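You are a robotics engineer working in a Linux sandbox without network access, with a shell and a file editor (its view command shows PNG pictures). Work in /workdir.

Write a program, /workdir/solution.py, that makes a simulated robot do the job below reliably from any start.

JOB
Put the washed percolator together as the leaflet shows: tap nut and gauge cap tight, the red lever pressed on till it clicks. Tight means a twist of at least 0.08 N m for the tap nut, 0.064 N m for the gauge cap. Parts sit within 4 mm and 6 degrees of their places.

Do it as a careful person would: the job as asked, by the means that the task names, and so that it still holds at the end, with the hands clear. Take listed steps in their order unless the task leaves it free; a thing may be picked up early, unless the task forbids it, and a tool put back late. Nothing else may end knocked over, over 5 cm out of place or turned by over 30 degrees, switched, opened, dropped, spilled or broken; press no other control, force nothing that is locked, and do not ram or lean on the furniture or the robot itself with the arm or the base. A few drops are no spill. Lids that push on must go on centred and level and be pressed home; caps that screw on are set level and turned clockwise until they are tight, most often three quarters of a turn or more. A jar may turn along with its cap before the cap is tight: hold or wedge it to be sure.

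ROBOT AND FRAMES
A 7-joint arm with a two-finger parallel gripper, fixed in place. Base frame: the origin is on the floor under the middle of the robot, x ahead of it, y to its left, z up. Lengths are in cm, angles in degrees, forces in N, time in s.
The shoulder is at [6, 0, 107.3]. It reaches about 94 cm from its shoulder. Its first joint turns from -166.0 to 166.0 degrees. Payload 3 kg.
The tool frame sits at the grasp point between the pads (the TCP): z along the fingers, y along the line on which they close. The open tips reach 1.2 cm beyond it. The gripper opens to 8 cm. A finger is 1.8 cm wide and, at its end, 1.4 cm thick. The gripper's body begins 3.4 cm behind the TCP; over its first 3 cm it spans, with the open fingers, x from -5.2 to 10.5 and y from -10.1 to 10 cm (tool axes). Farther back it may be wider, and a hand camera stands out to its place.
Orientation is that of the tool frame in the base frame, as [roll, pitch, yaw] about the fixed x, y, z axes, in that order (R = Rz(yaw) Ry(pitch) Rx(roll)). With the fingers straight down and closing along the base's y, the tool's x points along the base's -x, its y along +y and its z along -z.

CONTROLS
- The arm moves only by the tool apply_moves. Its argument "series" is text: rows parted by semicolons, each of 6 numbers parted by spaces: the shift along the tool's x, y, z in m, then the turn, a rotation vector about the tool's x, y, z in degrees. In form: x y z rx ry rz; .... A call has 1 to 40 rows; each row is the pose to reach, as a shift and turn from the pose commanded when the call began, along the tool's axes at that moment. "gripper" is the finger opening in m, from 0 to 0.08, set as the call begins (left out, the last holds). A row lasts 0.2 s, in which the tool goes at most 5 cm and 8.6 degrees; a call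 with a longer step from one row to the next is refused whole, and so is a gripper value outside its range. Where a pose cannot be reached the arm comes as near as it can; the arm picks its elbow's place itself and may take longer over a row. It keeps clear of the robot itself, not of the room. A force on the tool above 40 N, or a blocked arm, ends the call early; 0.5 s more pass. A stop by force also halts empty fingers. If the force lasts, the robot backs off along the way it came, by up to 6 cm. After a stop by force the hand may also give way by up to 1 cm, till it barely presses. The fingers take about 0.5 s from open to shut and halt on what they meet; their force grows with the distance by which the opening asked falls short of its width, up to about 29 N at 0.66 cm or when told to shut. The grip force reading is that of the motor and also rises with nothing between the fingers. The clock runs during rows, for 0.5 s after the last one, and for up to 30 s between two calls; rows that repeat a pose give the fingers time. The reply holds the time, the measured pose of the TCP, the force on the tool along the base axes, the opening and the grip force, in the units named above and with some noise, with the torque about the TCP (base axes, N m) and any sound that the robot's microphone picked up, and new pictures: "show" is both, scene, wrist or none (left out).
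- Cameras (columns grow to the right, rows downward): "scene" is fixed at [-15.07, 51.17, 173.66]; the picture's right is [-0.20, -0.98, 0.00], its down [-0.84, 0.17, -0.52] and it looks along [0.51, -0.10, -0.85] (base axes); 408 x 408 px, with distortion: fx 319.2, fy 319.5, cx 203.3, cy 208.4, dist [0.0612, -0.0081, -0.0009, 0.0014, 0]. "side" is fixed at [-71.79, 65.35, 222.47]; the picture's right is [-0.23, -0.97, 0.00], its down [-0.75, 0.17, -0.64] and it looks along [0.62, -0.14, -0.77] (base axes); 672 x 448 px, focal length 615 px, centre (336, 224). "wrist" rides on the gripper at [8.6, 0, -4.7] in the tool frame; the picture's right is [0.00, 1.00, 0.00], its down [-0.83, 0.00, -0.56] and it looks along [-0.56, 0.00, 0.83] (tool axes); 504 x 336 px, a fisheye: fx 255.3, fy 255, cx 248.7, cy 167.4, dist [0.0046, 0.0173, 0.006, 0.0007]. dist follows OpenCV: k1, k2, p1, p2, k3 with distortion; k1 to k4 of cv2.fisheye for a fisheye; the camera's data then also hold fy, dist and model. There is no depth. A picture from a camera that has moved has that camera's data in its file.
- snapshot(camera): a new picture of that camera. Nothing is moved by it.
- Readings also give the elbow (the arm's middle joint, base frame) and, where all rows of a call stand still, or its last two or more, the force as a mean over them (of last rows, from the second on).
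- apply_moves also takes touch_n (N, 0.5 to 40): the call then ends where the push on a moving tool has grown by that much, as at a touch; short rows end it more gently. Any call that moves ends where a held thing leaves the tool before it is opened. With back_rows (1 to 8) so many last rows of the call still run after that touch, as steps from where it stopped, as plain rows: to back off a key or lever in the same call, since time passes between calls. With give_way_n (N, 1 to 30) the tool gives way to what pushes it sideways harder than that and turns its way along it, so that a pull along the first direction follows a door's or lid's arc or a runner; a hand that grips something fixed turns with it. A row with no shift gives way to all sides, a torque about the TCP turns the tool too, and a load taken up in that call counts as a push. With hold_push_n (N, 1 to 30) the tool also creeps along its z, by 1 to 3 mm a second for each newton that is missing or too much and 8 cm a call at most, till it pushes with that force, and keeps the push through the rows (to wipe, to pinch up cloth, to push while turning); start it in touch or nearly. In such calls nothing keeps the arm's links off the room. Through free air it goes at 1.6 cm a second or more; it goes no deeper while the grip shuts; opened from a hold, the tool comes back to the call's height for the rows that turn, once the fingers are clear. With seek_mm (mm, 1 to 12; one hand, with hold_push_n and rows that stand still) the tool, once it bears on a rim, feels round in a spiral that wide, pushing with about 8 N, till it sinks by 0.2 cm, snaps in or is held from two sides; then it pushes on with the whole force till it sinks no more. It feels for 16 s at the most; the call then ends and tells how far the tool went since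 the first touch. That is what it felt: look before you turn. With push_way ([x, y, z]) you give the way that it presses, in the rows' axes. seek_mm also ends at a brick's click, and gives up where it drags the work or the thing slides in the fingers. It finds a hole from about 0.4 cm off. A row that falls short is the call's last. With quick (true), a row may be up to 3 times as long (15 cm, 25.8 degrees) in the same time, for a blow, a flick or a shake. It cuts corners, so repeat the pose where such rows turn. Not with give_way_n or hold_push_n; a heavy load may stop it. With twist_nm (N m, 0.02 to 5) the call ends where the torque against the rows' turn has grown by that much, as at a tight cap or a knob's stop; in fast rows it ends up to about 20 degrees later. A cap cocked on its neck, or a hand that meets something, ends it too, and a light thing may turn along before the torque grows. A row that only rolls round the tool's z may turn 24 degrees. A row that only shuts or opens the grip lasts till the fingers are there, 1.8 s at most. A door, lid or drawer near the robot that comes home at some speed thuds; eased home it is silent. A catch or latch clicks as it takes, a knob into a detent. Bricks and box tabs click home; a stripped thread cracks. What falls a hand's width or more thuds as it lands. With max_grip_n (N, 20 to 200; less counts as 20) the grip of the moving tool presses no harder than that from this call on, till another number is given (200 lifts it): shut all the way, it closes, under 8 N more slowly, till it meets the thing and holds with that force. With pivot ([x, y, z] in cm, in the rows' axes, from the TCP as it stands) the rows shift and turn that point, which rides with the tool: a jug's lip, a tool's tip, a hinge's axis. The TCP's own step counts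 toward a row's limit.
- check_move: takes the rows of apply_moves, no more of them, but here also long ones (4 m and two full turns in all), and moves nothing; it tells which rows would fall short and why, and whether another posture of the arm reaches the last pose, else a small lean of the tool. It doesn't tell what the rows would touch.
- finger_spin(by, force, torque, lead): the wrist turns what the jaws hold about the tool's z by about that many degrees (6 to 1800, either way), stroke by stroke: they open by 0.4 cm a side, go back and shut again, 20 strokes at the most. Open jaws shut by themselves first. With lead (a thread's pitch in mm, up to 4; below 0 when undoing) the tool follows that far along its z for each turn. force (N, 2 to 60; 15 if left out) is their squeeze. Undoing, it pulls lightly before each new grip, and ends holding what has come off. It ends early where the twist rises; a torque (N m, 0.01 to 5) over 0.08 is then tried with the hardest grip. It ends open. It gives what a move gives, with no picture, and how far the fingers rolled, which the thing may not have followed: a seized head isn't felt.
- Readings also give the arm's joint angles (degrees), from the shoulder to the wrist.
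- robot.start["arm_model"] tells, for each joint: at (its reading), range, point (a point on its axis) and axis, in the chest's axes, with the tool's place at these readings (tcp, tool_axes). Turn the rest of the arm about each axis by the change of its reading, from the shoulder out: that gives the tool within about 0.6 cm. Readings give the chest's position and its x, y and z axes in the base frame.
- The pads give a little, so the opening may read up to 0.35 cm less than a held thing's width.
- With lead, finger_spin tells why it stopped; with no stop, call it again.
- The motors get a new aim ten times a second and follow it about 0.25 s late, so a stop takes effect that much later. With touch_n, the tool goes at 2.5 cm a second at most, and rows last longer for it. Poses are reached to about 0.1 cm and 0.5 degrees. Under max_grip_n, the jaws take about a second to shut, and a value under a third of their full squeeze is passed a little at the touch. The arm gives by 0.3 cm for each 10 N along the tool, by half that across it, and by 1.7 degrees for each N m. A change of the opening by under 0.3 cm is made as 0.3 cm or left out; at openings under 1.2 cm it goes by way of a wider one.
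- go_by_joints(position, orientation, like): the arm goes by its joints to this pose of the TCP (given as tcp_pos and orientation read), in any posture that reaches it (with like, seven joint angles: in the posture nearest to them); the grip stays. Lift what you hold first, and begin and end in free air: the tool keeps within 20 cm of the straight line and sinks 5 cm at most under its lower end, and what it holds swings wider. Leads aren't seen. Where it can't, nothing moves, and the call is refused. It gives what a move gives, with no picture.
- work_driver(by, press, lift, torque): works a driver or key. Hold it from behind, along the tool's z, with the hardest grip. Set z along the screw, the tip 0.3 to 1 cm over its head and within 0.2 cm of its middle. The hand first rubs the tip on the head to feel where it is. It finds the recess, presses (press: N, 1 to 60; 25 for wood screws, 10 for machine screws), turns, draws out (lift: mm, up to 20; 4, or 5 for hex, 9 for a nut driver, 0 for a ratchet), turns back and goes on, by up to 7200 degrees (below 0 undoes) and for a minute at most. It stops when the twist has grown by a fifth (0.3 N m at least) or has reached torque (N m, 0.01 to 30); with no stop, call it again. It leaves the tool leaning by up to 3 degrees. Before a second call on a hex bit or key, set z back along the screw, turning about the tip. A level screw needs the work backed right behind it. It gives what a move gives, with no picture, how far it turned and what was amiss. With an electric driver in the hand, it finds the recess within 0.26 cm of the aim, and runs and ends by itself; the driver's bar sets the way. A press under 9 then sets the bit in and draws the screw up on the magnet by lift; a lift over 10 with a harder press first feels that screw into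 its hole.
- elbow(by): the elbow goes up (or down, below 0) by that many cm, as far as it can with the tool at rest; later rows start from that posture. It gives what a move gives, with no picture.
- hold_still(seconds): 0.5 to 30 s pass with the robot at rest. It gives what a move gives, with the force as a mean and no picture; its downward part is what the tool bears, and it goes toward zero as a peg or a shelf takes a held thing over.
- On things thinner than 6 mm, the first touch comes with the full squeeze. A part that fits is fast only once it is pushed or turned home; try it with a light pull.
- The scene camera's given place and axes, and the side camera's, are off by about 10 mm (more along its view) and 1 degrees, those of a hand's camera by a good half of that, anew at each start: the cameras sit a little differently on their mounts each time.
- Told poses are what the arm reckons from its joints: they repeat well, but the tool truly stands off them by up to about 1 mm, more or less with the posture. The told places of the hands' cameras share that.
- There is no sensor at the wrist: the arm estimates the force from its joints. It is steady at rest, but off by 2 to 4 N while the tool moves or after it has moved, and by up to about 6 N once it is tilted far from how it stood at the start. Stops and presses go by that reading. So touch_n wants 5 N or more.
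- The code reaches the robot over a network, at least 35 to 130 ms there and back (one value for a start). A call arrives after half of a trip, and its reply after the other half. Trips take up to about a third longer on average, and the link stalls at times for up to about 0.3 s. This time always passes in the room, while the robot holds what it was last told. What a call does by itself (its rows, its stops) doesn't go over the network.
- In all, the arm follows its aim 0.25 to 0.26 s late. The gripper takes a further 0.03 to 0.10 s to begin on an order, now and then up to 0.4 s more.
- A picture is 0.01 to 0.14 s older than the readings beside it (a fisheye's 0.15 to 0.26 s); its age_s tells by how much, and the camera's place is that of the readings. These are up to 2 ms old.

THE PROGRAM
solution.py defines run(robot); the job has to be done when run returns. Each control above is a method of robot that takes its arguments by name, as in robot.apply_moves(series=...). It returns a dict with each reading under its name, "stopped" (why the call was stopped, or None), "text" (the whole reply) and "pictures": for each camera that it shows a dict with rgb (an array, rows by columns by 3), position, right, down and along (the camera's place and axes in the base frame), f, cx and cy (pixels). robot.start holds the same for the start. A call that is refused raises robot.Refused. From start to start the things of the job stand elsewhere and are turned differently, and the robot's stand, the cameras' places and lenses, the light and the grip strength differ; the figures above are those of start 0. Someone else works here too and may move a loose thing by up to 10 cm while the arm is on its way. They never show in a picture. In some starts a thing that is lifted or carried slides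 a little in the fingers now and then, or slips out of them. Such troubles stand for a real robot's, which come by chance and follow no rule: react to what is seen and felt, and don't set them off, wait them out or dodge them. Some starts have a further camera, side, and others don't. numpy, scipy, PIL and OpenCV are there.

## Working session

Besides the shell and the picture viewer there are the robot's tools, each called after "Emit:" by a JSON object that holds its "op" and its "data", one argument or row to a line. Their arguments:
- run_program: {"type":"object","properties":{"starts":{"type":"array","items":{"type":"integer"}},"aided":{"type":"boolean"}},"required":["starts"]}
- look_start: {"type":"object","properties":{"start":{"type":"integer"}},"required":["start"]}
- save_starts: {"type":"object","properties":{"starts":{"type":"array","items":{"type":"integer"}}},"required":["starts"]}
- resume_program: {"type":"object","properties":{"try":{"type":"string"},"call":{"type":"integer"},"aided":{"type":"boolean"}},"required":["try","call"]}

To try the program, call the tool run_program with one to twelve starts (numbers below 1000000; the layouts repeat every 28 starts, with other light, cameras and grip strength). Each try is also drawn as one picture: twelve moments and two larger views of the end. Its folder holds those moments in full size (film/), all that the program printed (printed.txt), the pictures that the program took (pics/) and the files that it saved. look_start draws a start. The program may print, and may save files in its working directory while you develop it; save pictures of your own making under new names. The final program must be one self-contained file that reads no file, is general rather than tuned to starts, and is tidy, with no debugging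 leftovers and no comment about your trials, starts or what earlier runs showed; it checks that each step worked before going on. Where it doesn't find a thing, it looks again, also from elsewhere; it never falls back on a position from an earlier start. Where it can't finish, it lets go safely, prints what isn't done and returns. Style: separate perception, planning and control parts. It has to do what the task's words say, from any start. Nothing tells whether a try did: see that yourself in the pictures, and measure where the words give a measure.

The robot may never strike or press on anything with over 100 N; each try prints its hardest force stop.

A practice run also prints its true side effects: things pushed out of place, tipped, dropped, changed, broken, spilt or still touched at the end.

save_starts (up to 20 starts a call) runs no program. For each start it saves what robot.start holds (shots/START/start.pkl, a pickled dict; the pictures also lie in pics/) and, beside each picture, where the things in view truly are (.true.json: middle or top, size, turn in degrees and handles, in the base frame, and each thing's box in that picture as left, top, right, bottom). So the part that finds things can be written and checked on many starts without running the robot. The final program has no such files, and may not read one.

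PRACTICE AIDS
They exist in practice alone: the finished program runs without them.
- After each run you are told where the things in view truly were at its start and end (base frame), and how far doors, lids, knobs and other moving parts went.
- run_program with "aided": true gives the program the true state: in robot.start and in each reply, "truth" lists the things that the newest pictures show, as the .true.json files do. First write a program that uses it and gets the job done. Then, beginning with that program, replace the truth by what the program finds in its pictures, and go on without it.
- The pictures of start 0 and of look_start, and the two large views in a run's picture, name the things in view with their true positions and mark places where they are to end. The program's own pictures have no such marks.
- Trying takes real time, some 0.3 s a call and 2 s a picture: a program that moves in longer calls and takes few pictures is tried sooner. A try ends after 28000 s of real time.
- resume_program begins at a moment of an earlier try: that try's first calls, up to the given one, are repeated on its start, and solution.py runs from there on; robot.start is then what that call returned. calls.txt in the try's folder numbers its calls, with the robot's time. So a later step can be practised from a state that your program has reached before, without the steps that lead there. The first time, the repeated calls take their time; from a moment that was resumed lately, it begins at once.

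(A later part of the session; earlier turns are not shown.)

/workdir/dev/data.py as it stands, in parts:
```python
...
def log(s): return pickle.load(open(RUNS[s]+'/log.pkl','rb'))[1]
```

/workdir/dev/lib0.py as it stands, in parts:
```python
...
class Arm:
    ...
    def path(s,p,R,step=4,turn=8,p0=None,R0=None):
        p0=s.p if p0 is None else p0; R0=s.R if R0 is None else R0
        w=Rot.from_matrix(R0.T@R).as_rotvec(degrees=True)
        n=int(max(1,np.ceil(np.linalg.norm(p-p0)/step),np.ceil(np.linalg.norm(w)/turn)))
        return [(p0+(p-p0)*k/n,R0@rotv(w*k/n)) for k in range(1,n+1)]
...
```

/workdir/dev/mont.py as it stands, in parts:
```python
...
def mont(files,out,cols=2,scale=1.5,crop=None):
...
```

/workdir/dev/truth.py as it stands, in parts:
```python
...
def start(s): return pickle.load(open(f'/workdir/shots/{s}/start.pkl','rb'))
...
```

```bash
cd /workdir; cat src/d_planning.py
```

```text
# ======================================================================================
# Planning: arm model, free space and routes
# ======================================================================================

LINKS = np.array([[6, 0, 107.3], [0, 0, 0], [0, 0, 31.6], [8.25, 0, 0], [-8.25, 0, 38.4],
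                  [0, 0, 0], [-8.8, 0, 20.7]])
SHOULDER = LINKS[0]
JOINT_MIN = np.array([-164.0, -99, -164, 6, -164, -33, -209])
JOINT_MAX = np.array([164.0, 99, 164, 174, 164, 179, 119])

# Balls (x, y, z, radius) that cover the arm, by the number of the joint that carries them.
LINK_BALLS = {
    3: np.array([[0, 0, 0, 7.5], [-8.25, 0, 10, 6.5]]),
    4: np.array([[0, 4.5, 0, 5.5], [0, 8, 0, 5.2], [0, 8.5, -6, 4], [0, 7.5, -11, 4],
                 [0, 4, -16, 5.2], [0, 0, -21, 6], [0, 0, -26, 6]]),
    5: np.array([[0, 0, 0, 5.4], [-4.4, 0, 0, 5], [-8.8, 0, -4, 5.2], [-8.8, 0, 1.5, 5]]),
    6: np.array([[0, 0, -13.7, 4.8], [0, -4.5, -12.7, 3], [0, -7.2, -12.2, 2.5]]),
}
HAND_BALLS = np.array(
    [[x, y, -5.0, 1.6] for x in (-1.6, 0, 1.6) for y in np.linspace(-8.6, 8.6, 13)]
    + [[x, y, -8.4, 1.6] for x in (-1.6, 1.6) for y in np.linspace(-8.6, 8.6, 7)]
    + [[x, y, z, r] for y in (-1.1, 1.1) for x, z, r in
       ((-4.5, -5.1, 0.8), (-4.5, -7, 0.8), (8.3, -5.4, 1.1), (9.9, -7.4, 1.2), (6.5, -6.5, 1.3))])
FINGER_BALLS = np.array([[-0.3, 0.7, 0.5, 0.72], [0.3, 0.7, 0.5, 0.72], [-0.3, 0.75, -0.6, 0.75],
                         [0.3, 0.75, -0.6, 0.75], [0, 1.35, -1.8, 1.05], [0, 1.7, -3.1, 1.1]])
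NO_LOAD = np.zeros((0, 4))
LINK_MARGIN, HAND_MARGIN, JOINT_MARGIN = 0.9, 0.25, 4.0


def joint_frames(q):
    """Place and axes of each joint's frame for postures q (..., 7); the last is the tool's."""
    p, R, frames = 0, np.broadcast_to(np.eye(3), q.shape[:-1] + (3, 3)), []
    for i, link in enumerate(LINKS):
        p = p + R @ link
        R = R @ spin(2 - i % 2, q[..., i])
        frames.append((p, R))
    return frames


def postures(pose, step=2.0):
    """All postures that reach a pose, sampled along the last joint's range."""
    q7 = np.arange(JOINT_MIN[6], JOINT_MAX[6], step)
    R6 = pose.R @ spin(2, -q7)
    reach = pose.p - R6 @ LINKS[6] - SHOULDER
    upper, fore = LINKS[2] + LINKS[3], LINKS[4]
    with np.errstate(invalid="ignore"):
        bend = np.arccos((norm(reach) ** 2 - upper @ upper - fore @ fore)
                         / (2 * norm(upper) * norm(fore)))
        q4 = np.degrees(np.arctan2(upper[0], upper[2]) - np.arctan2(fore[0], fore[2]) + bend)
        in_fore, in_wrist = spin(1, -q4) @ upper + fore, np.einsum("nji,nj->ni", R6, reach)
        roll = np.degrees(np.arcsin(-in_wrist[:, 1] / in_fore[:, 0]))
    found = []
    for q5 in (roll, 180 - roll):
        q6 = np.degrees(np.arctan2(in_fore[:, 0] * np.cos(np.radians(q5)), in_fore[:, 2])
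                        - np.arctan2(in_wrist[:, 0], in_wrist[:, 2]))
        M = R6 @ spin(1, -q6) @ spin(2, -q5) @ spin(1, -q4)
        for s in (1, -1):
            q1, q3 = azimuth(s * M[:, :, 2]), azimuth(s * M[:, 2] * [-1, 1, 1])
            q2 = s * np.degrees(np.arccos(np.clip(M[:, 2, 2], -1, 1)))
            found.append(np.stack([q1, q2, q3, q4, q5, q6, q7], 1))
    q = np.concatenate(found)
    q = (q[np.isfinite(q).all(1)] - JOINT_MIN) % 360 + JOINT_MIN
    return q[joint_room(q) > JOINT_MARGIN]


def joint_room(q):
    return np.minimum(q - JOINT_MIN, JOINT_MAX - q).min(-1)


def awkwardness(q):
    """Grows as the elbow leaves the top, the shoulder twists or a joint nears its end."""
    frames = joint_frames(q)
    reach, elbow = unit(frames[4][0] - SHOULDER), frames[3][0] - SHOULDER
    side = unit(np.cross(UP, reach))
    swivel = np.degrees(np.arctan2((elbow * side).sum(-1), (elbow * np.cross(reach, side)).sum(-1)))
    return (np.abs(swivel) / 30) ** 2 + (q[..., 2] / 70) ** 2 + np.maximum(0, 1 - joint_room(q) / 25)


def follow(q, poses):
    """How postures q (n, 7) change as the tool follows the poses by least joint motion.

    Returns the postures (poses, n, 7) and whether each kept up smoothly.
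    """
    trail, smooth = [], np.ones(len(q), bool)
    for pose in poses:
        before = q
        for _ in range(3):
            frames = joint_frames(q)
            p, R = frames[-1]
            axes = np.stack([F[:, :, 2 - i % 2] for i, (_, F) in enumerate(frames)], 1)
            arms = np.stack([p - origin for origin, _ in frames], 1) / 100
            J = np.concatenate([np.cross(axes, arms), axes], 2)
            error = np.concatenate([(pose.p - p) / 100,
                                    np.cross(R, pose.R, axisa=1, axisb=0).sum(1) / 2], 1)
            gain = np.linalg.solve(J.transpose(0, 2, 1) @ J + 1e-5 * np.eye(6), error[..., None])
            q = q + np.degrees((J @ gain)[..., 0])
        smooth &= (norm(error) < 0.002) & (np.abs(q - before).max(1) < 25)
        trail.append(q)
    return np.array(trail), smooth


def steps_for(length, turn, step, turn_step):
    """Shares of a way, in rows that start and end gently."""
    needed, count = max(length / step, turn / turn_step), 1
    while True:
        k = np.arange(count)
        sizes = np.minimum(1, np.minimum(k + 1, count - k) / 2.5)
        if sizes.sum() >= needed:
            return np.cumsum(sizes) / sizes.sum()
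        count += 1


def line(a, b, step=3.0, turn_step=8.0):
    """Poses along the straight way from a to b, without a."""
    turn = to_rotvec(a.R.T @ b.R)
    return [Pose(a.p + t * (b.p - a.p), a.R @ from_rotvec(t * turn))
            for t in steps_for(norm(b.p - a.p), norm(turn), step, turn_step)]


def polyline(a, stations):
    return [pose for u, v in zip([a, *stations], stations) for pose in line(u, v)]


def arc(a, b, long_way=False, step=4.2, turn_step=8.0):
    """Poses from a to b round the shoulder; the hand turns the short or the long way."""
    (ra, za), (rb, zb) = [(norm((x.p - SHOULDER)[:2]), x.p[2]) for x in (a, b)]
    start = azimuth(a.p - SHOULDER)
    sweep = wrap(azimuth(b.p - SHOULDER) - start)
    turn = to_rotvec(a.R.T @ spin(2, -sweep) @ b.R)
    if long_way:
        turn = turn - 360 * unit(turn)
    length = norm([np.radians(sweep) * max(ra, rb), rb - ra, zb - za])
    return [Pose(at_height(SHOULDER + (ra + t * (rb - ra)) * heading(start + t * sweep),
                           za + t * (zb - za)),
                 spin(2, t * sweep) @ a.R @ from_rotvec(t * turn))
            for t in steps_for(length, norm(turn) + abs(sweep), step, turn_step)]


class Space:
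    """The table top and the upright, maybe hollow, posts (x, y, inner, outer, top) on it."""

    def __init__(self, floor, posts):
        self.floor, self.posts = floor, np.array(posts, float).reshape(-1, 5)

    def gap(self, p, R, balls, floor=True):
        """The least gap of balls that ride on frames p (..., 3), R (..., 3, 3)."""
        centres = balls[:, :3] @ np.swapaxes(R, -1, -2) + p[..., None, :]
        x, y, z = (centres[..., k, None] for k in range(3))
        px, py, inner, outer, top = self.posts.T
        distance = np.hypot(x - px, y - py)
        across, above = np.maximum(distance - outer, np.where(inner > 0, inner - distance, -9)), z - top
        gap = (np.hypot(np.maximum(across, 0), np.maximum(above, 0))
               + np.minimum(np.maximum(across, above), 0)).min(-1, initial=99.0)
        if floor:
            gap = np.minimum(gap, centres[..., 2] - self.floor)
        return (gap - balls[:, 3]).min(-1, initial=99.0)

    def hand_gap(self, p, R, opening):
        finger = FINGER_BALLS + [0, opening / 2, 0, 0]
        fingers = np.concatenate([finger, finger * [1, -1, 1, 1]])
        return np.minimum(self.gap(p, R, HAND_BALLS) - HAND_MARGIN, self.gap(p, R, fingers, False))

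    def link_gap(self, q):
        frames = joint_frames(q)
        return np.min([self.gap(*frames[i], balls) for i, balls in LINK_BALLS.items()], 0) - LINK_MARGIN

    def way_gap(self, poses, opening, load=NO_LOAD):
        """The least gap of the hand and its load at these poses."""
        p, R = np.array([x.p for x in poses]), np.array([x.R for x in poses])
        return min(self.hand_gap(p, R, opening).min(), self.gap(p, R, load).min())


def hardship(trail, space, slack=0.0):
    """A cost for each trail of postures (steps, n, 7); infinite where it isn't free."""
    gap = space.link_gap(trail).min(0)
    cost = awkwardness(trail).max(0) + np.maximum(0, 3 - gap)
    return np.where((gap > -slack) & (joint_room(trail).min(0) > JOINT_MARGIN - 6 * slack), cost, np.inf)


def strain(q, poses, space, slack=0.0):
    """The cost of following the poses from each of the postures q."""
    trail, smooth = follow(q, poses)
    return np.where(smooth, hardship(trail, space, slack), np.inf)


def best_posture(stations, space, near=None):
    """The posture at the first station from which the others are passed best, and its cost."""
    q = postures(stations[0])
    q = q[awkwardness(q) < 14]
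    if not len(q):
        return None, np.inf
    q = q[::1 + len(q) // 40]
    cost = strain(q, [stations[0], *polyline(stations[0], stations[1:])], space)
    best = np.argmin(cost if near is None else cost + np.abs(q - near).max(1) / 150)
    return q[best], cost[best]


@dataclass
class Route:
    """Legs of rows, then maybe a move by the joints to a (pose, posture) above the goal."""
    first: list
    by_joints: tuple = None


def routes(q, start, stations, space, opening, load):
    """Yields routes to the first station after which the others can be passed, lowest first."""
    goal, onward = stations[0], polyline(stations[0], stations[1:])
    _, ideal = best_posture(stations, space)
    if not np.isfinite(ideal):
        return
    top = max(start.p[2], goal.p[2])
    for height in (None, top, top + 3, top + 7, top + 12, top + 18, top + 26, top + 34):
        a, b = [x if height is None else Pose(at_height(x.p, height), x.R) for x in (start, goal)]
        rise, sink = line(start, a), line(b, goal)
        for long_way in (False, True):
            across = arc(a, b, long_way)
            if space.way_gap(across, opening, load) < 0.6:
                continue
            trail, smooth = follow(q[None], rise + across + sink)
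            if (smooth[0] and np.isfinite(hardship(trail, space)[0])
                    and strain(trail[-1], [goal, *onward], space)[0] < ideal + 1.5):
                yield Route([leg for leg in (rise, across, sink) if len(leg) > 1 or leg is across])
        if height is None or not np.isfinite(strain(q[None], rise, space, slack=0.6)[0]):
            continue
        lifted = follow(q[None], rise)[0][-1, 0]
        posture, cost = best_posture([b, *stations], space, lifted)
        if cost < ideal + 1.5:
            swing = np.linspace(lifted, posture, 25)
            poses = [Pose(*x) for x in zip(*joint_frames(swing)[-1])]
            if space.way_gap(poses, opening, load) > 2 and space.link_gap(swing).min() > 0.5:
                yield Route([rise], (b, posture))
```

```bash
cd /workdir; cat src/e_arm.py; cat dev/collect.py dev/mk_collect.py dev/data.py dev/truth.py dev/mont.py dev/w0.py
```

```text
# ======================================================================================
# Control: the arm
# ======================================================================================


class Arm:
    """Moves the hand and keeps its latest readings."""

    def __init__(self, robot):
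        self.robot, self.load = robot, NO_LOAD
        self.note(robot.start)

    def note(self, reply):
        turn = Rotation.from_euler("xyz", reply["orientation"], degrees=True)
        self.pose = Pose(reply["tcp_pos"], turn.as_matrix())
        self.q = np.array(reply["joint angles"], float)
        self.width = reply["grip_width"]
        self.force = np.array(reply["contact_force"], float)
        self.stopped, self.text = reply["stopped"], reply["text"]

    def rows(self, poses, **options):
        """Runs rows through the poses; tells whether all of them ran without a stop."""
        base = self.pose
        while poses:
            batch, poses = poses[:40], poses[40:]
            steps = [base.inverse() @ pose for pose in batch]
            series = "; ".join(" ".join(f"{x:.5f}" for x in (*s.p / 100, *to_rotvec(s.R)))
                               for s in steps)
            self.note(self.robot.apply_moves(series=series, **options))
            base = batch[-1]
            if self.stopped or norm(self.pose.p - base.p) > 2.5:
                return False
        return True

    def run(self, *legs, **options):
        """Goes along the legs through free air, resting for a row after each."""
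        if not self.rows([pose for leg in legs for pose in leg + leg[-1:]], **options):
            raise Trouble(f"a move ended early ({self.stopped or 'out of reach'})")

    def go(self, goal, step=3.0, **options):
        self.run(line(self.pose, goal, step), **options)

    def settle(self, goal):
        """Takes out what the arm is still off a pose close by."""
        for _ in range(3):
            off = self.pose.inverse() @ goal
            if norm(off.p) < 0.04 and norm(to_rotvec(off.R)) < 0.3:
                return
            self.run(line(self.pose, goal))

    def feel(self, shift, force, step=0.4):
        """Goes slowly by a shift; tells whether the hand met something on the way."""
        self.rows(line(self.pose, self.pose.shifted(shift), step), touch_n=force)
        return bool(self.stopped)

    def jaws(self, opening):
        self.rows([self.pose], gripper=float(np.clip(opening, 0, 8)) / 100)

    def travel(self, stations, space):
        """Goes to the first station, in a posture from which the others can be passed."""
        goal = stations[0]
        for route in routes(self.q, self.pose, stations, space, self.width, self.load):
            self.run(*route.first)
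            if route.by_joints:
                pose, posture = route.by_joints
                angles = Rotation.from_matrix(pose.R).as_euler("xyz", degrees=True)
                try:
                    self.note(self.robot.go_by_joints(position=pose.p.tolist(),
                                                      orientation=angles.tolist(),
                                                      like=posture.tolist()))
                except self.robot.Refused:
                    continue
                if self.stopped:
                    raise Trouble(f"a move by the joints ended early ({self.stopped})")
                self.go(goal)
            return
        raise Trouble("no free way to the place")


import pickle
def aim(target,dist,facing,lean=0):
    h=hand_pose([0,0,0],facing,lean); return h.shifted(np.array(target)-h(np.array([8.565,0,-4.778])+dist*np.array([-.5627,0,.8267])))
def run(robot):
    arm=Arm(robot); P=[t for t in robot.start['truth'] if t['name']=='percolator'][0]
    key=min(LAY,key=lambda s:norm(np.array(LAY[s]['percolator'][0])-P['centre'])+norm(np.array(LAY[s]['tcp'])-robot.start['tcp_pos']))
    d=LAY[key]; t=d['percolator'][1]-90; c=at_height(np.array(d['percolator'][0])-4.4*heading(t),98.6); f,l=heading(t),heading(t-90)
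    posts=[(*c[:2],9.7,10.1,98.6),(*(c+17.5*f)[:2],0,2.1,87),(*(c+13.5*heading(t+45))[:2],0,1.5,98.6),(*(c+31*l-52*f)[:2],0,32,108)]
    for sg in (90,-90):
        for k in (-2.2,0,2.2): posts.append((*(c+12.2*heading(t+sg)+k*f)[:2],0,1.9,96.5))
    for n,r,h in (('filter basket',7,5),('spreader plate',7.2,2),('pump stem',1.3,15.2),('sight tube',.6,16.6),('percolator lid',10.3,5.3)):
        posts.append((*d[n][0][:2],0,r,74.8+h))
    S=Space(74.8,posts); log=[]
    def snap(tag,options):
        for pose in options:
            if S.way_gap([pose],8)<1.5 or not best_posture([pose],S)[1]<6: continue
            try: arm.travel([pose],S)
            except Trouble as e: print(tag,e); continue
            r=robot.snapshot(camera='wrist'); log.append((tag,r['pictures']['wrist'],r['truth'],arm.pose.p,arm.pose.R,arm.width))
            return
        print(tag,'NO POSE')
    arm.jaws(8)
    snap('survey',[hand_pose(at_height(SHOULDER+42*heading(25),122),205)])
    for y in (-90,0,90): snap('pot',[hand_pose(c+7*f+13*UP,t+y)])
    snap('pot',[hand_pose(c+15*f+7*UP,t+50)]); snap('pot',[hand_pose(c+15*f+7*UP,t-50)])
    snap('pot',[aim(c+8*f-6*UP,26,t-80,20)]); snap('pot',[aim(c+8*f-6*UP,26,t,-30)])
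    def to_robot(p): return azimuth(SHOULDER-p)
    z=at_height(c+31*l+15*f,75)
    for y in (35,-35): snap('left',[aim(z,34,to_robot(z)+y,ln) for ln in (-15,-25,-35)])
    for n in ('gauge cap','tap lever','tap nut','tap plunger','percolator lid'):
        p=np.array(d[n][0]); big=n=='percolator lid'
        for y in (40,-40): snap(n,[aim(p,24 if big else 15.5+k,to_robot(p)+y+e,ln) for k in (0,3) for ln in (0,15) for e in (0,-20,20)])
    z=at_height(c-32*l-2*f,75)
    for y in (-35,35): snap('right',[aim(z,40+k,to_robot(z)+y,ln) for k in (0,5) for ln in (0,10,-10)])
    for n,dist in (('sight tube',22),('spreader plate',20),('filter basket',20),('pump stem',22)):
        p=np.array(d[n][0])
        for y in (35,-35): snap(n,[aim(p,dist+k,to_robot(p)+y+e,ln) for k in (0,4,8,12) for ln in (0,15,30) for e in (0,-20,20)])
    pickle.dump((key,log),open('log.pkl','wb'))
import sys; sys.path.insert(0,'dev')
from truth import *
L={s:dict({n:(t['centre'],t['yaw']) for n,t in truth(s).items()},tcp=start(s)['tcp_pos']) for s in range(28)}
open('solution.py','w').write(''.join(open(f).read() for f in ('src/a_geometry.py','src/d_planning.py','src/e_arm.py'))+'LAY='+repr(L)+'\n'+open('dev/collect.py').read())
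print([start(s)['tcp_pos'] for s in range(28)])
import sys,glob,pickle; sys.path.insert(0,'/workdir/dev')
from mont import mont
from truth import *
RUNS={int(d.split('start')[1]):d for d in sorted(glob.glob('/workdir/runs/01[45]_start*'))}
def log(s): return pickle.load(open(RUNS[s]+'/log.pkl','rb'))[1]
import json,glob,pickle
def truth(s):
    d={}
    for f in glob.glob(f'/workdir/shots/{s}/pics/*.true.json'):
        for t in json.load(open(f))['things']:
            d[t['name']]=t
    return d
def start(s): return pickle.load(open(f'/workdir/shots/{s}/start.pkl','rb'))
if __name__=='__main__':
    for s in range(28):
        d=truth(s); st=start(s)
        print(s,st['tcp_pos'],st['orientation'],list(st['pictures']), st['chest position'], st['pictures']['scene']['position'])
        for n in sorted(d):
            t=d[n]; print('   ',n.ljust(16),t['centre'],t['size'],t['yaw'],t['tilt'],t['foot_top_z'])
import sys,glob
from PIL import Image, ImageDraw
def mont(files,out,cols=2,scale=1.5,crop=None):
    ims=[Image.open(f).convert('RGB') if isinstance(f,str) else Image.fromarray(f) for f in files]
    if crop: ims=[i.crop(crop) for i in ims]
    ims=[i.resize((int(i.width*scale),int(i.height*scale)),Image.LANCZOS) for i in ims]
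    w=max(i.width for i in ims);h=max(i.height for i in ims)
    W=Image.new('RGB',(w*cols,h*((len(ims)+cols-1)//cols)))
    for k,i in enumerate(ims):
        ImageDraw.Draw(i).text((3,3),files[k].split('/')[-1] if isinstance(files[k],str) else str(k),fill=(255,255,0))
        W.paste(i,(w*(k%cols),h*(k//cols)))
    W.save(out)
if __name__=='__main__':
    mont(sys.argv[4:],sys.argv[1],int(sys.argv[2]),float(sys.argv[3]))
import sys,time; sys.path.insert(0,'dev')
exec(open('src/a_geometry.py').read()); exec(open('src/d_planning.py').read())
from truth import *
np.set_printoptions(precision=1,suppress=True,linewidth=200)
def world(s,skip=(),cap=True):
    d=truth(s); P=d['percolator']; t=P['yaw']-90; c=np.array(P['centre'])-4.4*heading(t)
    posts=[(*c[:2],9.7,10.1,98.6),(*(c+17.5*heading(t))[:2],0,2.1,91.6),(*(c+13.5*heading(t+45))[:2],0,1.5,100.8 if cap else 98.6)]
    for sg in (90,-90):
        for k in (-2.2,0,2.2): posts.append((*(c+12.2*heading(t+sg)+k*heading(t))[:2],0,1.9,96.5))
    for n,r,h in (('filter basket',7,5),('spreader plate',7.2,2),('pump stem',1.3,15.2),('sight tube',.6,16.6),('percolator lid',10.3,2.7)):
        if n not in skip: posts.append((*d[n]['centre'][:2],0,r,d[n]['foot_top_z'][0]+h))
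    return d,c,t,Space(74.8,posts)
if __name__=='__main__':
  for s in range(28):
    d,c,t,S=world(s,('pump stem','sight tube')); st=np.array(d['pump stem']['centre']); top=d['pump stem']['foot_top_z'][1]; az=azimuth(st-SHOULDER)
    t0=time.time(); o=[]
    for ln in (0,15,30,45,60):
        best=(np.inf,)
        for da in range(-180,180,30) if ln==0 else (-40,-20,0,20,40):
            for sg in ((1,) if ln==0 else (1,-1)):
                g=hand_pose(at_height(st,top-.8),az+180+da+(180 if sg<0 else 0),sg*ln); back=g.shifted(-4*g.axis).raised(2)
                if S.way_gap([g],4)<0: continue
                q,cost=best_posture([back,g],S)
                if cost<best[0]: best=(round(float(cost),1),da,sg)
        o.append(best)
    d,c,t,S=world(s,('pump stem','sight tube','filter basket')); b=np.array(d['filter basket']['centre']); az=azimuth(b-SHOULDER); ob=[]
    for ln in (0,8,15):
        best=(np.inf,)
        for da in range(-180,180,30):
            g=hand_pose(at_height(b,79.5),az+180+da,ln)
            if S.way_gap([g],4)<0: continue
            q,cost=best_posture([g.raised(8),g],S)
            if cost<best[0]: best=(round(float(cost),1),da,*q.round().astype(int).tolist()) if ln==0 else (round(float(cost),1),da)
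        ob.append(best)
    print(s,round(norm((st-SHOULDER)[:2])),[x[0] for x in o],'basket',round(norm((b-SHOULDER)[:2])),ob)
```

```bash
cd /workdir; cat dev/cam0.py dev/circ.py dev/fake.py dev/mount.py; python3 -c "
import sys; sys.path.insert(0,'dev')
from data import *
L=log(1)
print([l[0] for l in L])
p=L[0][1]; print({k:(v if k!='rgb' else v.shape) for k,v in p.items()})
print(L[1][2][:3])
st=start(1); print(st.keys()); print({c:{k:(v if k!='rgb' else v.shape) for k,v in p.items()} for c,p in st['pictures'].items()})
"
```

```text
import numpy as np, cv2, pickle, json, glob
from scipy.spatial.transform import Rotation as Rot
from scipy.optimize import least_squares
from PIL import Image
np.set_printoptions(precision=3,suppress=True,linewidth=160)
MP=np.array([8.565,0,-4.778]); MR=np.array([[0,1,0],[-.8267,0,-.5627],[-.5627,0,.8267]]).T
MR=Rot.from_matrix(MR).as_matrix()
class View:
    def __init__(s,c):
        s.rgb=c['rgb']; s.f=np.array([c['f'],c.get('fy',c['f'])]); s.c=np.array([c['cx'],c['cy']]); s.k=np.array(c['dist'])
        R=Rot.from_matrix(np.array([c['right'],c['down'],c['along']]).T).as_matrix()
        s.TR=R@MR.T; s.Tp=np.array(c['position'])-s.TR@MP
        s.set(np.zeros(6))
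    def set(s,h):
        s.p=s.Tp+s.TR@(MP+h[:3]); s.R=s.TR@Rot.from_rotvec(h[3:6],degrees=True).as_matrix()@MR
    def proj(s,X):
        q=(np.asarray(X,float)-s.p)@s.R
        r=np.hypot(q[...,0],q[...,1])+1e-12; t=np.arctan2(r,q[...,2]); t2=t*t; k=s.k
        d=t*(1+t2*(k[0]+t2*(k[1]+t2*(k[2]+t2*k[3]))))
        return q[...,:2]*(d/r)[...,None]*s.f+s.c
    def rays(s,uv):
        m=(np.asarray(uv,float)-s.c)/s.f; d=np.hypot(m[...,0],m[...,1])+1e-12; t=d.copy(); k=s.k
        for _ in range(8):
            t2=t*t; t=d/(1+t2*(k[0]+t2*(k[1]+t2*(k[2]+t2*k[3]))))
        q=np.concatenate([m*(np.sin(t)/d)[...,None],np.cos(t)[...,None]],-1)
        return q@s.R.T
def load(png):
    c=json.load(open(png[:-4]+'.json')); c['rgb']=np.array(Image.open(png).convert('RGB')); v=View(c); v.name=png; return v
def load_run(d): return [load(f) for f in sorted(glob.glob(d+'/pics/*wrist.png'))]
def tri(views,uvs):
    A=np.zeros((3,3));b=np.zeros(3)
    for v,uv in zip(views,uvs):
        d=v.rays(uv); M=np.eye(3)-np.outer(d,d); A+=M; b+=M@v.p
    return np.linalg.solve(A,b)
def sift_calib(V,verbose=True):
    sift=cv2.SIFT_create(contrastThreshold=0.02,enable_precise_upscale=True)
    F=[]
    for v in V:
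        m=np.full(v.rgb.shape[:2],255,np.uint8); m[235:,:175]=0; m[235:,325:]=0
        k,d=sift.detectAndCompute(cv2.cvtColor(v.rgb,cv2.COLOR_RGB2GRAY),m)
        F.append((np.array([a.pt for a in k]),d))
    bf=cv2.BFMatcher(); P=[]
    for i in range(len(V)):
        for j in range(i):
            if np.linalg.norm(V[i].p-V[j].p)<2: continue
            mm=[a for a,b in bf.knnMatch(F[i][1],F[j][1],k=2) if a.distance<.7*b.distance]
            if len(mm)<8: continue
            a=F[i][0][[m.queryIdx for m in mm]]; b=F[j][0][[m.trainIdx for m in mm]]
            P.append((i,j,(V[i].rays(a)@V[i].R),(V[j].rays(b)@V[j].R)))
    def res(h):
        for v in V: v.set(h)
        o=[]
        for i,j,a,b in P:
            a=a@V[i].R.T;b=b@V[j].R.T;t=V[j].p-V[i].p;t=t/np.linalg.norm(t)
            na=np.cross(t,a);nb=np.cross(t,b)
            o.append(255*(na*b).sum(1)/np.sqrt((na*na).sum(1)+(nb*nb).sum(1)))
        return np.concatenate(o)
    h=np.zeros(6)
    for sc in (4,1,.4):
        r=least_squares(res,h,loss='cauchy',f_scale=sc,diff_step=None,x_scale=1.0); h=r.x
    e=res(h)
    if verbose: print('h',h,'n',len(e),'inl',(abs(e)<1).sum(),'med',np.median(abs(e)),'sd',np.sqrt(np.diag(np.linalg.inv(r.jac.T@r.jac)))*.4)
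    return h
import sys; sys.path.insert(0,'dev')
from cam0 import *
from mont import mont
def prep(v):
    if not hasattr(v,'img'): v.img=cv2.GaussianBlur(v.rgb.astype(np.float32),(0,0),0.6)
def edge_search(v,uv,n,L,mode=0):
    prep(v)
    s=np.arange(-L-1,L+1.01,.25,dtype=np.float32)
    q=(uv[:,None]+n[:,None]*s[None,:,None]).astype(np.float32)
    P=cv2.remap(v.img,q[...,0],q[...,1],cv2.INTER_CUBIC,borderMode=cv2.BORDER_REPLICATE)
    if mode==2:
        g=P.mean(2); g=g[:,4:-4]-.5*(g[:,:-8]+g[:,8:]); g=np.maximum(g,0)*3; s=s[4:-4]
    else:
        d=P[:,4:]-P[:,:-4]; s=s[2:-2]
        g=np.linalg.norm(d,axis=2) if mode==0 else np.maximum(mode*d.sum(2)/1.73,0)
    pk=np.zeros_like(g); pk[:,1:-1]=np.where((g[:,1:-1]>=g[:,:-2])&(g[:,1:-1]>g[:,2:]),g[:,1:-1],0)
    i=np.clip((pk*np.exp(-.5*(s/L)**2)).argmax(1),1,len(s)-2); a=np.arange(len(i))
    den=g[a,i-1]-2*g[a,i]+g[a,i+1]
    off=s[i]+.125*(g[a,i-1]-g[a,i+1])/np.minimum(den,-1e-6)
    return np.where(pk[a,i]>0,off,0),pk[a,i]
def inside(uv):
    u,w=uv[:,0],uv[:,1]
    return (u>3)&(u<500)&(w>3)&(w<332)&~((w>245)&((u<155)|(u>335)))
def circle(c,r,n=72,a0=0,a1=360):
    a=np.radians(np.linspace(a0,a1,n,endpoint=False)); return np.stack([c[0]+r*np.cos(a),c[1]+r*np.sin(a),np.full(n,c[2])],1),np.stack([-np.sin(a),np.cos(a),0*a],1)
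def fit(model,x0,Ls=(6,4,2.5,1.5,1.5),verbose=True):
    """model(x)-> list of (view, pts, tangents, mode)"""
    x=np.array(x0,float)
    for L in Ls:
        obs=[]
        for v,X,T,mode in model(x):
            uv=v.proj(X); t=v.proj(X+.01*T)-uv; t/=np.linalg.norm(t,axis=1)[:,None]; n=np.stack([t[:,1],-t[:,0]],1)
            if np.sum((uv-uv.mean(0))*n)<0: n=-n
            off,g=edge_search(v,uv,n,L,mode)
            obs.append((uv+n*off[:,None],n,inside(uv)*np.clip((g-2)/10,0,1)))
        def res(x): return np.concatenate([((v.proj(X)-e)*n).sum(1)*w for (v,X,T,m),(e,n,w) in zip(model(x),obs)]+[(x-x0)*.3])
        x=least_squares(res,x,loss='cauchy',f_scale=L/4,max_nfev=8).x
    if verbose: print(' med',[round(float(np.median(abs(((v.proj(X)-e)*n).sum(1))[w>.5])),2) if (w>.5).any() else None for (v,X,T,m),(e,n,w) in zip(model(x),obs)])
    return x
def crop(v,centre,half,pts=(),size=400,gain=1.):
    c=v.proj(np.array(centre,float)); hp=half*255/np.linalg.norm(v.p-centre); s=size/(2*hp)
    M=np.array([[s,0,size/2-s*c[0]],[0,s,size/2-s*c[1]]])
    im=cv2.warpAffine(v.rgb,M,(size,size),flags=cv2.INTER_CUBIC)
    im=(255*(im/255.)**(1/gain)).astype(np.uint8)
    for X in pts:
        for u in v.proj(X)@M[:,:2].T+M[:,2]:
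            if abs(u).max()<1e4: cv2.circle(im,(int(u[0]*8),int(u[1]*8)),6,(0,255,0),-1,cv2.LINE_AA,3)
    return im
def section(v,base,rmax,z0,z1,px=60,gain=1.,axis=(0,0,1),grid=True):
    """resample the vertical plane through base that faces the camera, with a cm grid"""
    base=np.array(base,float); axis=np.array(axis,float); s=np.cross(axis,v.p-base); s/=np.linalg.norm(s)
    r=np.arange(-rmax,rmax,1/px); z=np.arange(z1,z0,-1/px)
    q=v.proj(base+r[None,:,None]*s+z[:,None,None]*axis).astype(np.float32)
    im=cv2.remap(v.rgb,q[...,0],q[...,1],cv2.INTER_CUBIC); im=(255*(im/255.)**(1/gain)).astype(np.uint8)
    if grid:
      for k in range(int(np.ceil(z0)),int(z1)+1):
        y=int((z1-k)*px); cv2.putText(im,str(k),(0,y),0,.4,(255,255,0))
        for j in np.arange(-int(rmax),int(rmax)+.1,.5): cv2.circle(im,(int((j+rmax)*px),y),1,(0,255,0),-1)
    return im
"""kinematic stand-in for the robot, to test planning offline"""
import sys,time; sys.path.insert(0,'dev')
from truth import *
import numpy as np
class Fake:
    class Refused(Exception): pass
    def __init__(s,G,n):
        s.G=G; s.start=dict(start(n),truth=list(truth(n).values())); s.q=np.array(s.start['joint angles'],float); s.t=0; s.w=8; s.nj=0
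    def reply(s):
        p,R=s.G['joint_frames'](s.q)[-1]
        return {'tcp_pos':p,'orientation':s.G['Rotation'].from_matrix(R).as_euler('xyz',degrees=True),'joint angles':s.q.round(1),'grip_width':s.w,'contact_force':[0,0,0],'stopped':None,'text':f'time {s.t:.1f} joints {s.nj}'}
    def apply_moves(s,series,gripper=None,**k):
        G=s.G; base=G['Pose'](*G['joint_frames'](s.q)[-1]); rows=np.array([[float(x) for x in r.split()] for r in series.split(';')])
        ps=[base@G['Pose'](r[:3]*100,G['from_rotvec'](r[3:])) for r in rows]
        for a,b in zip([base]+ps,ps): assert G['norm'](a.p-b.p)<=5 and G['norm'](G['to_rotvec'](a.R.T@b.R))<=8.6,(a.p,b.p)
        s.q=G['follow'](s.q[None],ps)[0][-1,0]; s.t+=.2*len(ps)+.6
        if gripper is not None: s.w=gripper*100
        return s.reply()
    def go_by_joints(s,position,orientation,like): s.q=np.array(like); s.t+=5; s.nj+=1; return s.reply()
    def snapshot(s,camera): return {'pictures':{'wrist':None},'truth':[]}
if __name__=='__main__':
    import os; G={}; exec(open('solution.py').read(),G); os.chdir('/tmp')
    for n in map(int,sys.argv[1:]):
        t=time.time(); G['run'](Fake(G,n)); print('cpu',time.time()-t)
import sys; sys.path.insert(0,'dev')
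from truth import *
from lib0 import *
from mont import mont
np.set_printoptions(precision=4)
ims=[]
for s in range(28):
    st=start(s); p,R=pose_of(st); c=st['pictures']['wrist']
    if s<9: print(s,R.T@(c['position']-p),R.T@c['along'],R.T@c['right'],c['f'],c['fy'],c['cx'],c['cy'],c['dist'],c['rgb'].shape)
    ims.append(c['rgb'])
print(set((start(s)['pictures']['scene']['rgb'].shape,start(s)['pictures']['wrist']['rgb'].shape,tuple(start(s)['pictures'])) for s in range(28)))
print(set(truth(s)['percolator']['centre'][2] for s in range(28)))
mont(ims[:16],'view/a.png',4,0.8)
L=pickle.load(open('runs/005_start0/log.pkl','rb'))
print(L[0][1].keys())
for tag,r,tp,o in L[:8]:
    p,R=pose_of(dict(tcp_pos=tp,orientation=o)); c=r['pictures']['wrist']
    print(R.T@(c['position']-p),R.T@c['along'],R.T@c['right'])
['survey', 'pot', 'pot', 'pot', 'pot', 'pot', 'pot', 'pot', 'left', 'left', 'gauge cap', 'gauge cap', 'tap lever', 'tap lever', 'tap nut', 'tap nut', 'tap plunger', 'tap plunger', 'percolator lid', 'percolator lid', 'right', 'right', 'sight tube', 'sight tube', 'spreader plate', 'spreader plate', 'filter basket', 'pump stem', 'pump stem']
{'position': array([ 36.31,  14.14, 126.79]), 'right': array([-0.421 ,  0.9071, -0.0036]), 'down': array([0.7491, 0.35  , 0.5625]), 'along': array([ 0.5115,  0.2341, -0.8268]), 'f': 255.3, 'cx': 248.7, 'cy': 167.4, 'fy': 255.0, 'dist': array([0.0046, 0.0173, 0.006 , 0.0007]), 'model': 'fisheye', 'age_s': 0.164, 'rgb': (336, 504, 3)}
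[{'name': 'percolator', 'centre': [48.0, 37.4, 86.3], 'size': [28.0, 29.5, 24.6], 'yaw': -45.0, 'tilt': 0, 'foot_top_z': [74.0, 98.6]}, {'name': 'tap plunger', 'centre': [9.5, 50.1, 77.2], 'size': [2.0, 2.0, 4.9], 'yaw': -18.0, 'tilt': 0, 'foot_top_z': [74.8, 79.7]}, {'name': 'sight tube', 'centre': [54.4, 13.4, 83.1], 'size': [1.2, 1.2, 16.6], 'yaw': -43.0, 'tilt': 0, 'foot_top_z': [74.8, 91.4]}]
dict_keys(['stopped', 'text', 'time', 'tcp_pos', 'orientation', 'contact_force', 'ft_torque', 'grip_width', 'gripper_force', 'joint angles', 'elbow', 'chest position', 'chest axes', 'pictures', 'arm_model'])
{'scene': {'position': array([-68.82,  67.13, 232.42]), 'right': array([-0.1397, -0.9902,  0.    ]), 'down': array([-0.7847,  0.1107, -0.61  ]), 'along': array([ 0.604 , -0.0852, -0.7924]), 'f': 545.2, 'cx': 203.3, 'cy': 208.4, 'fy': 545.5, 'dist': array([ 0.0612, -0.0081, -0.0009,  0.0014,  0.    ]), 'model': 'radial', 'age_s': 0.048, 'rgb': (408, 408, 3)}, 'wrist': {'position': array([  5.42,  38.02, 113.42]), 'right': array([ 9.0e-04,  1.0e+00, -1.7e-03]), 'down': array([8.258e-01, 2.000e-04, 5.640e-01]), 'along': array([ 0.564 , -0.0019, -0.8258]), 'f': 255.3, 'cx': 248.7, 'cy': 167.4, 'fy': 255.0, 'dist': array([0.0046, 0.0173, 0.006 , 0.0007]), 'model': 'fisheye', 'age_s': 0.165, 'rgb': (336, 504, 3)}, 'side': {'position': array([ 30.44, 103.04, 173.85]), 'right': array([-0.9776, -0.2103,  0.    ]), 'down': array([-0.1799,  0.8362, -0.5181]), 'along': array([ 0.1089, -0.5065, -0.8553]), 'f': 377.1, 'cx': 336.0, 'cy': 224.0, 'age_s': 0.039, 'rgb': (448, 672, 3)}}
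```

```bash
cd /workdir; python3 -c "
import sys; sys.path.insert(0,'dev')
from data import *
L=log(6)
mont([l[1]['rgb'] for l in L[:12]],'view/a.png',3,1.0)
"
```

```text
(no output)
```

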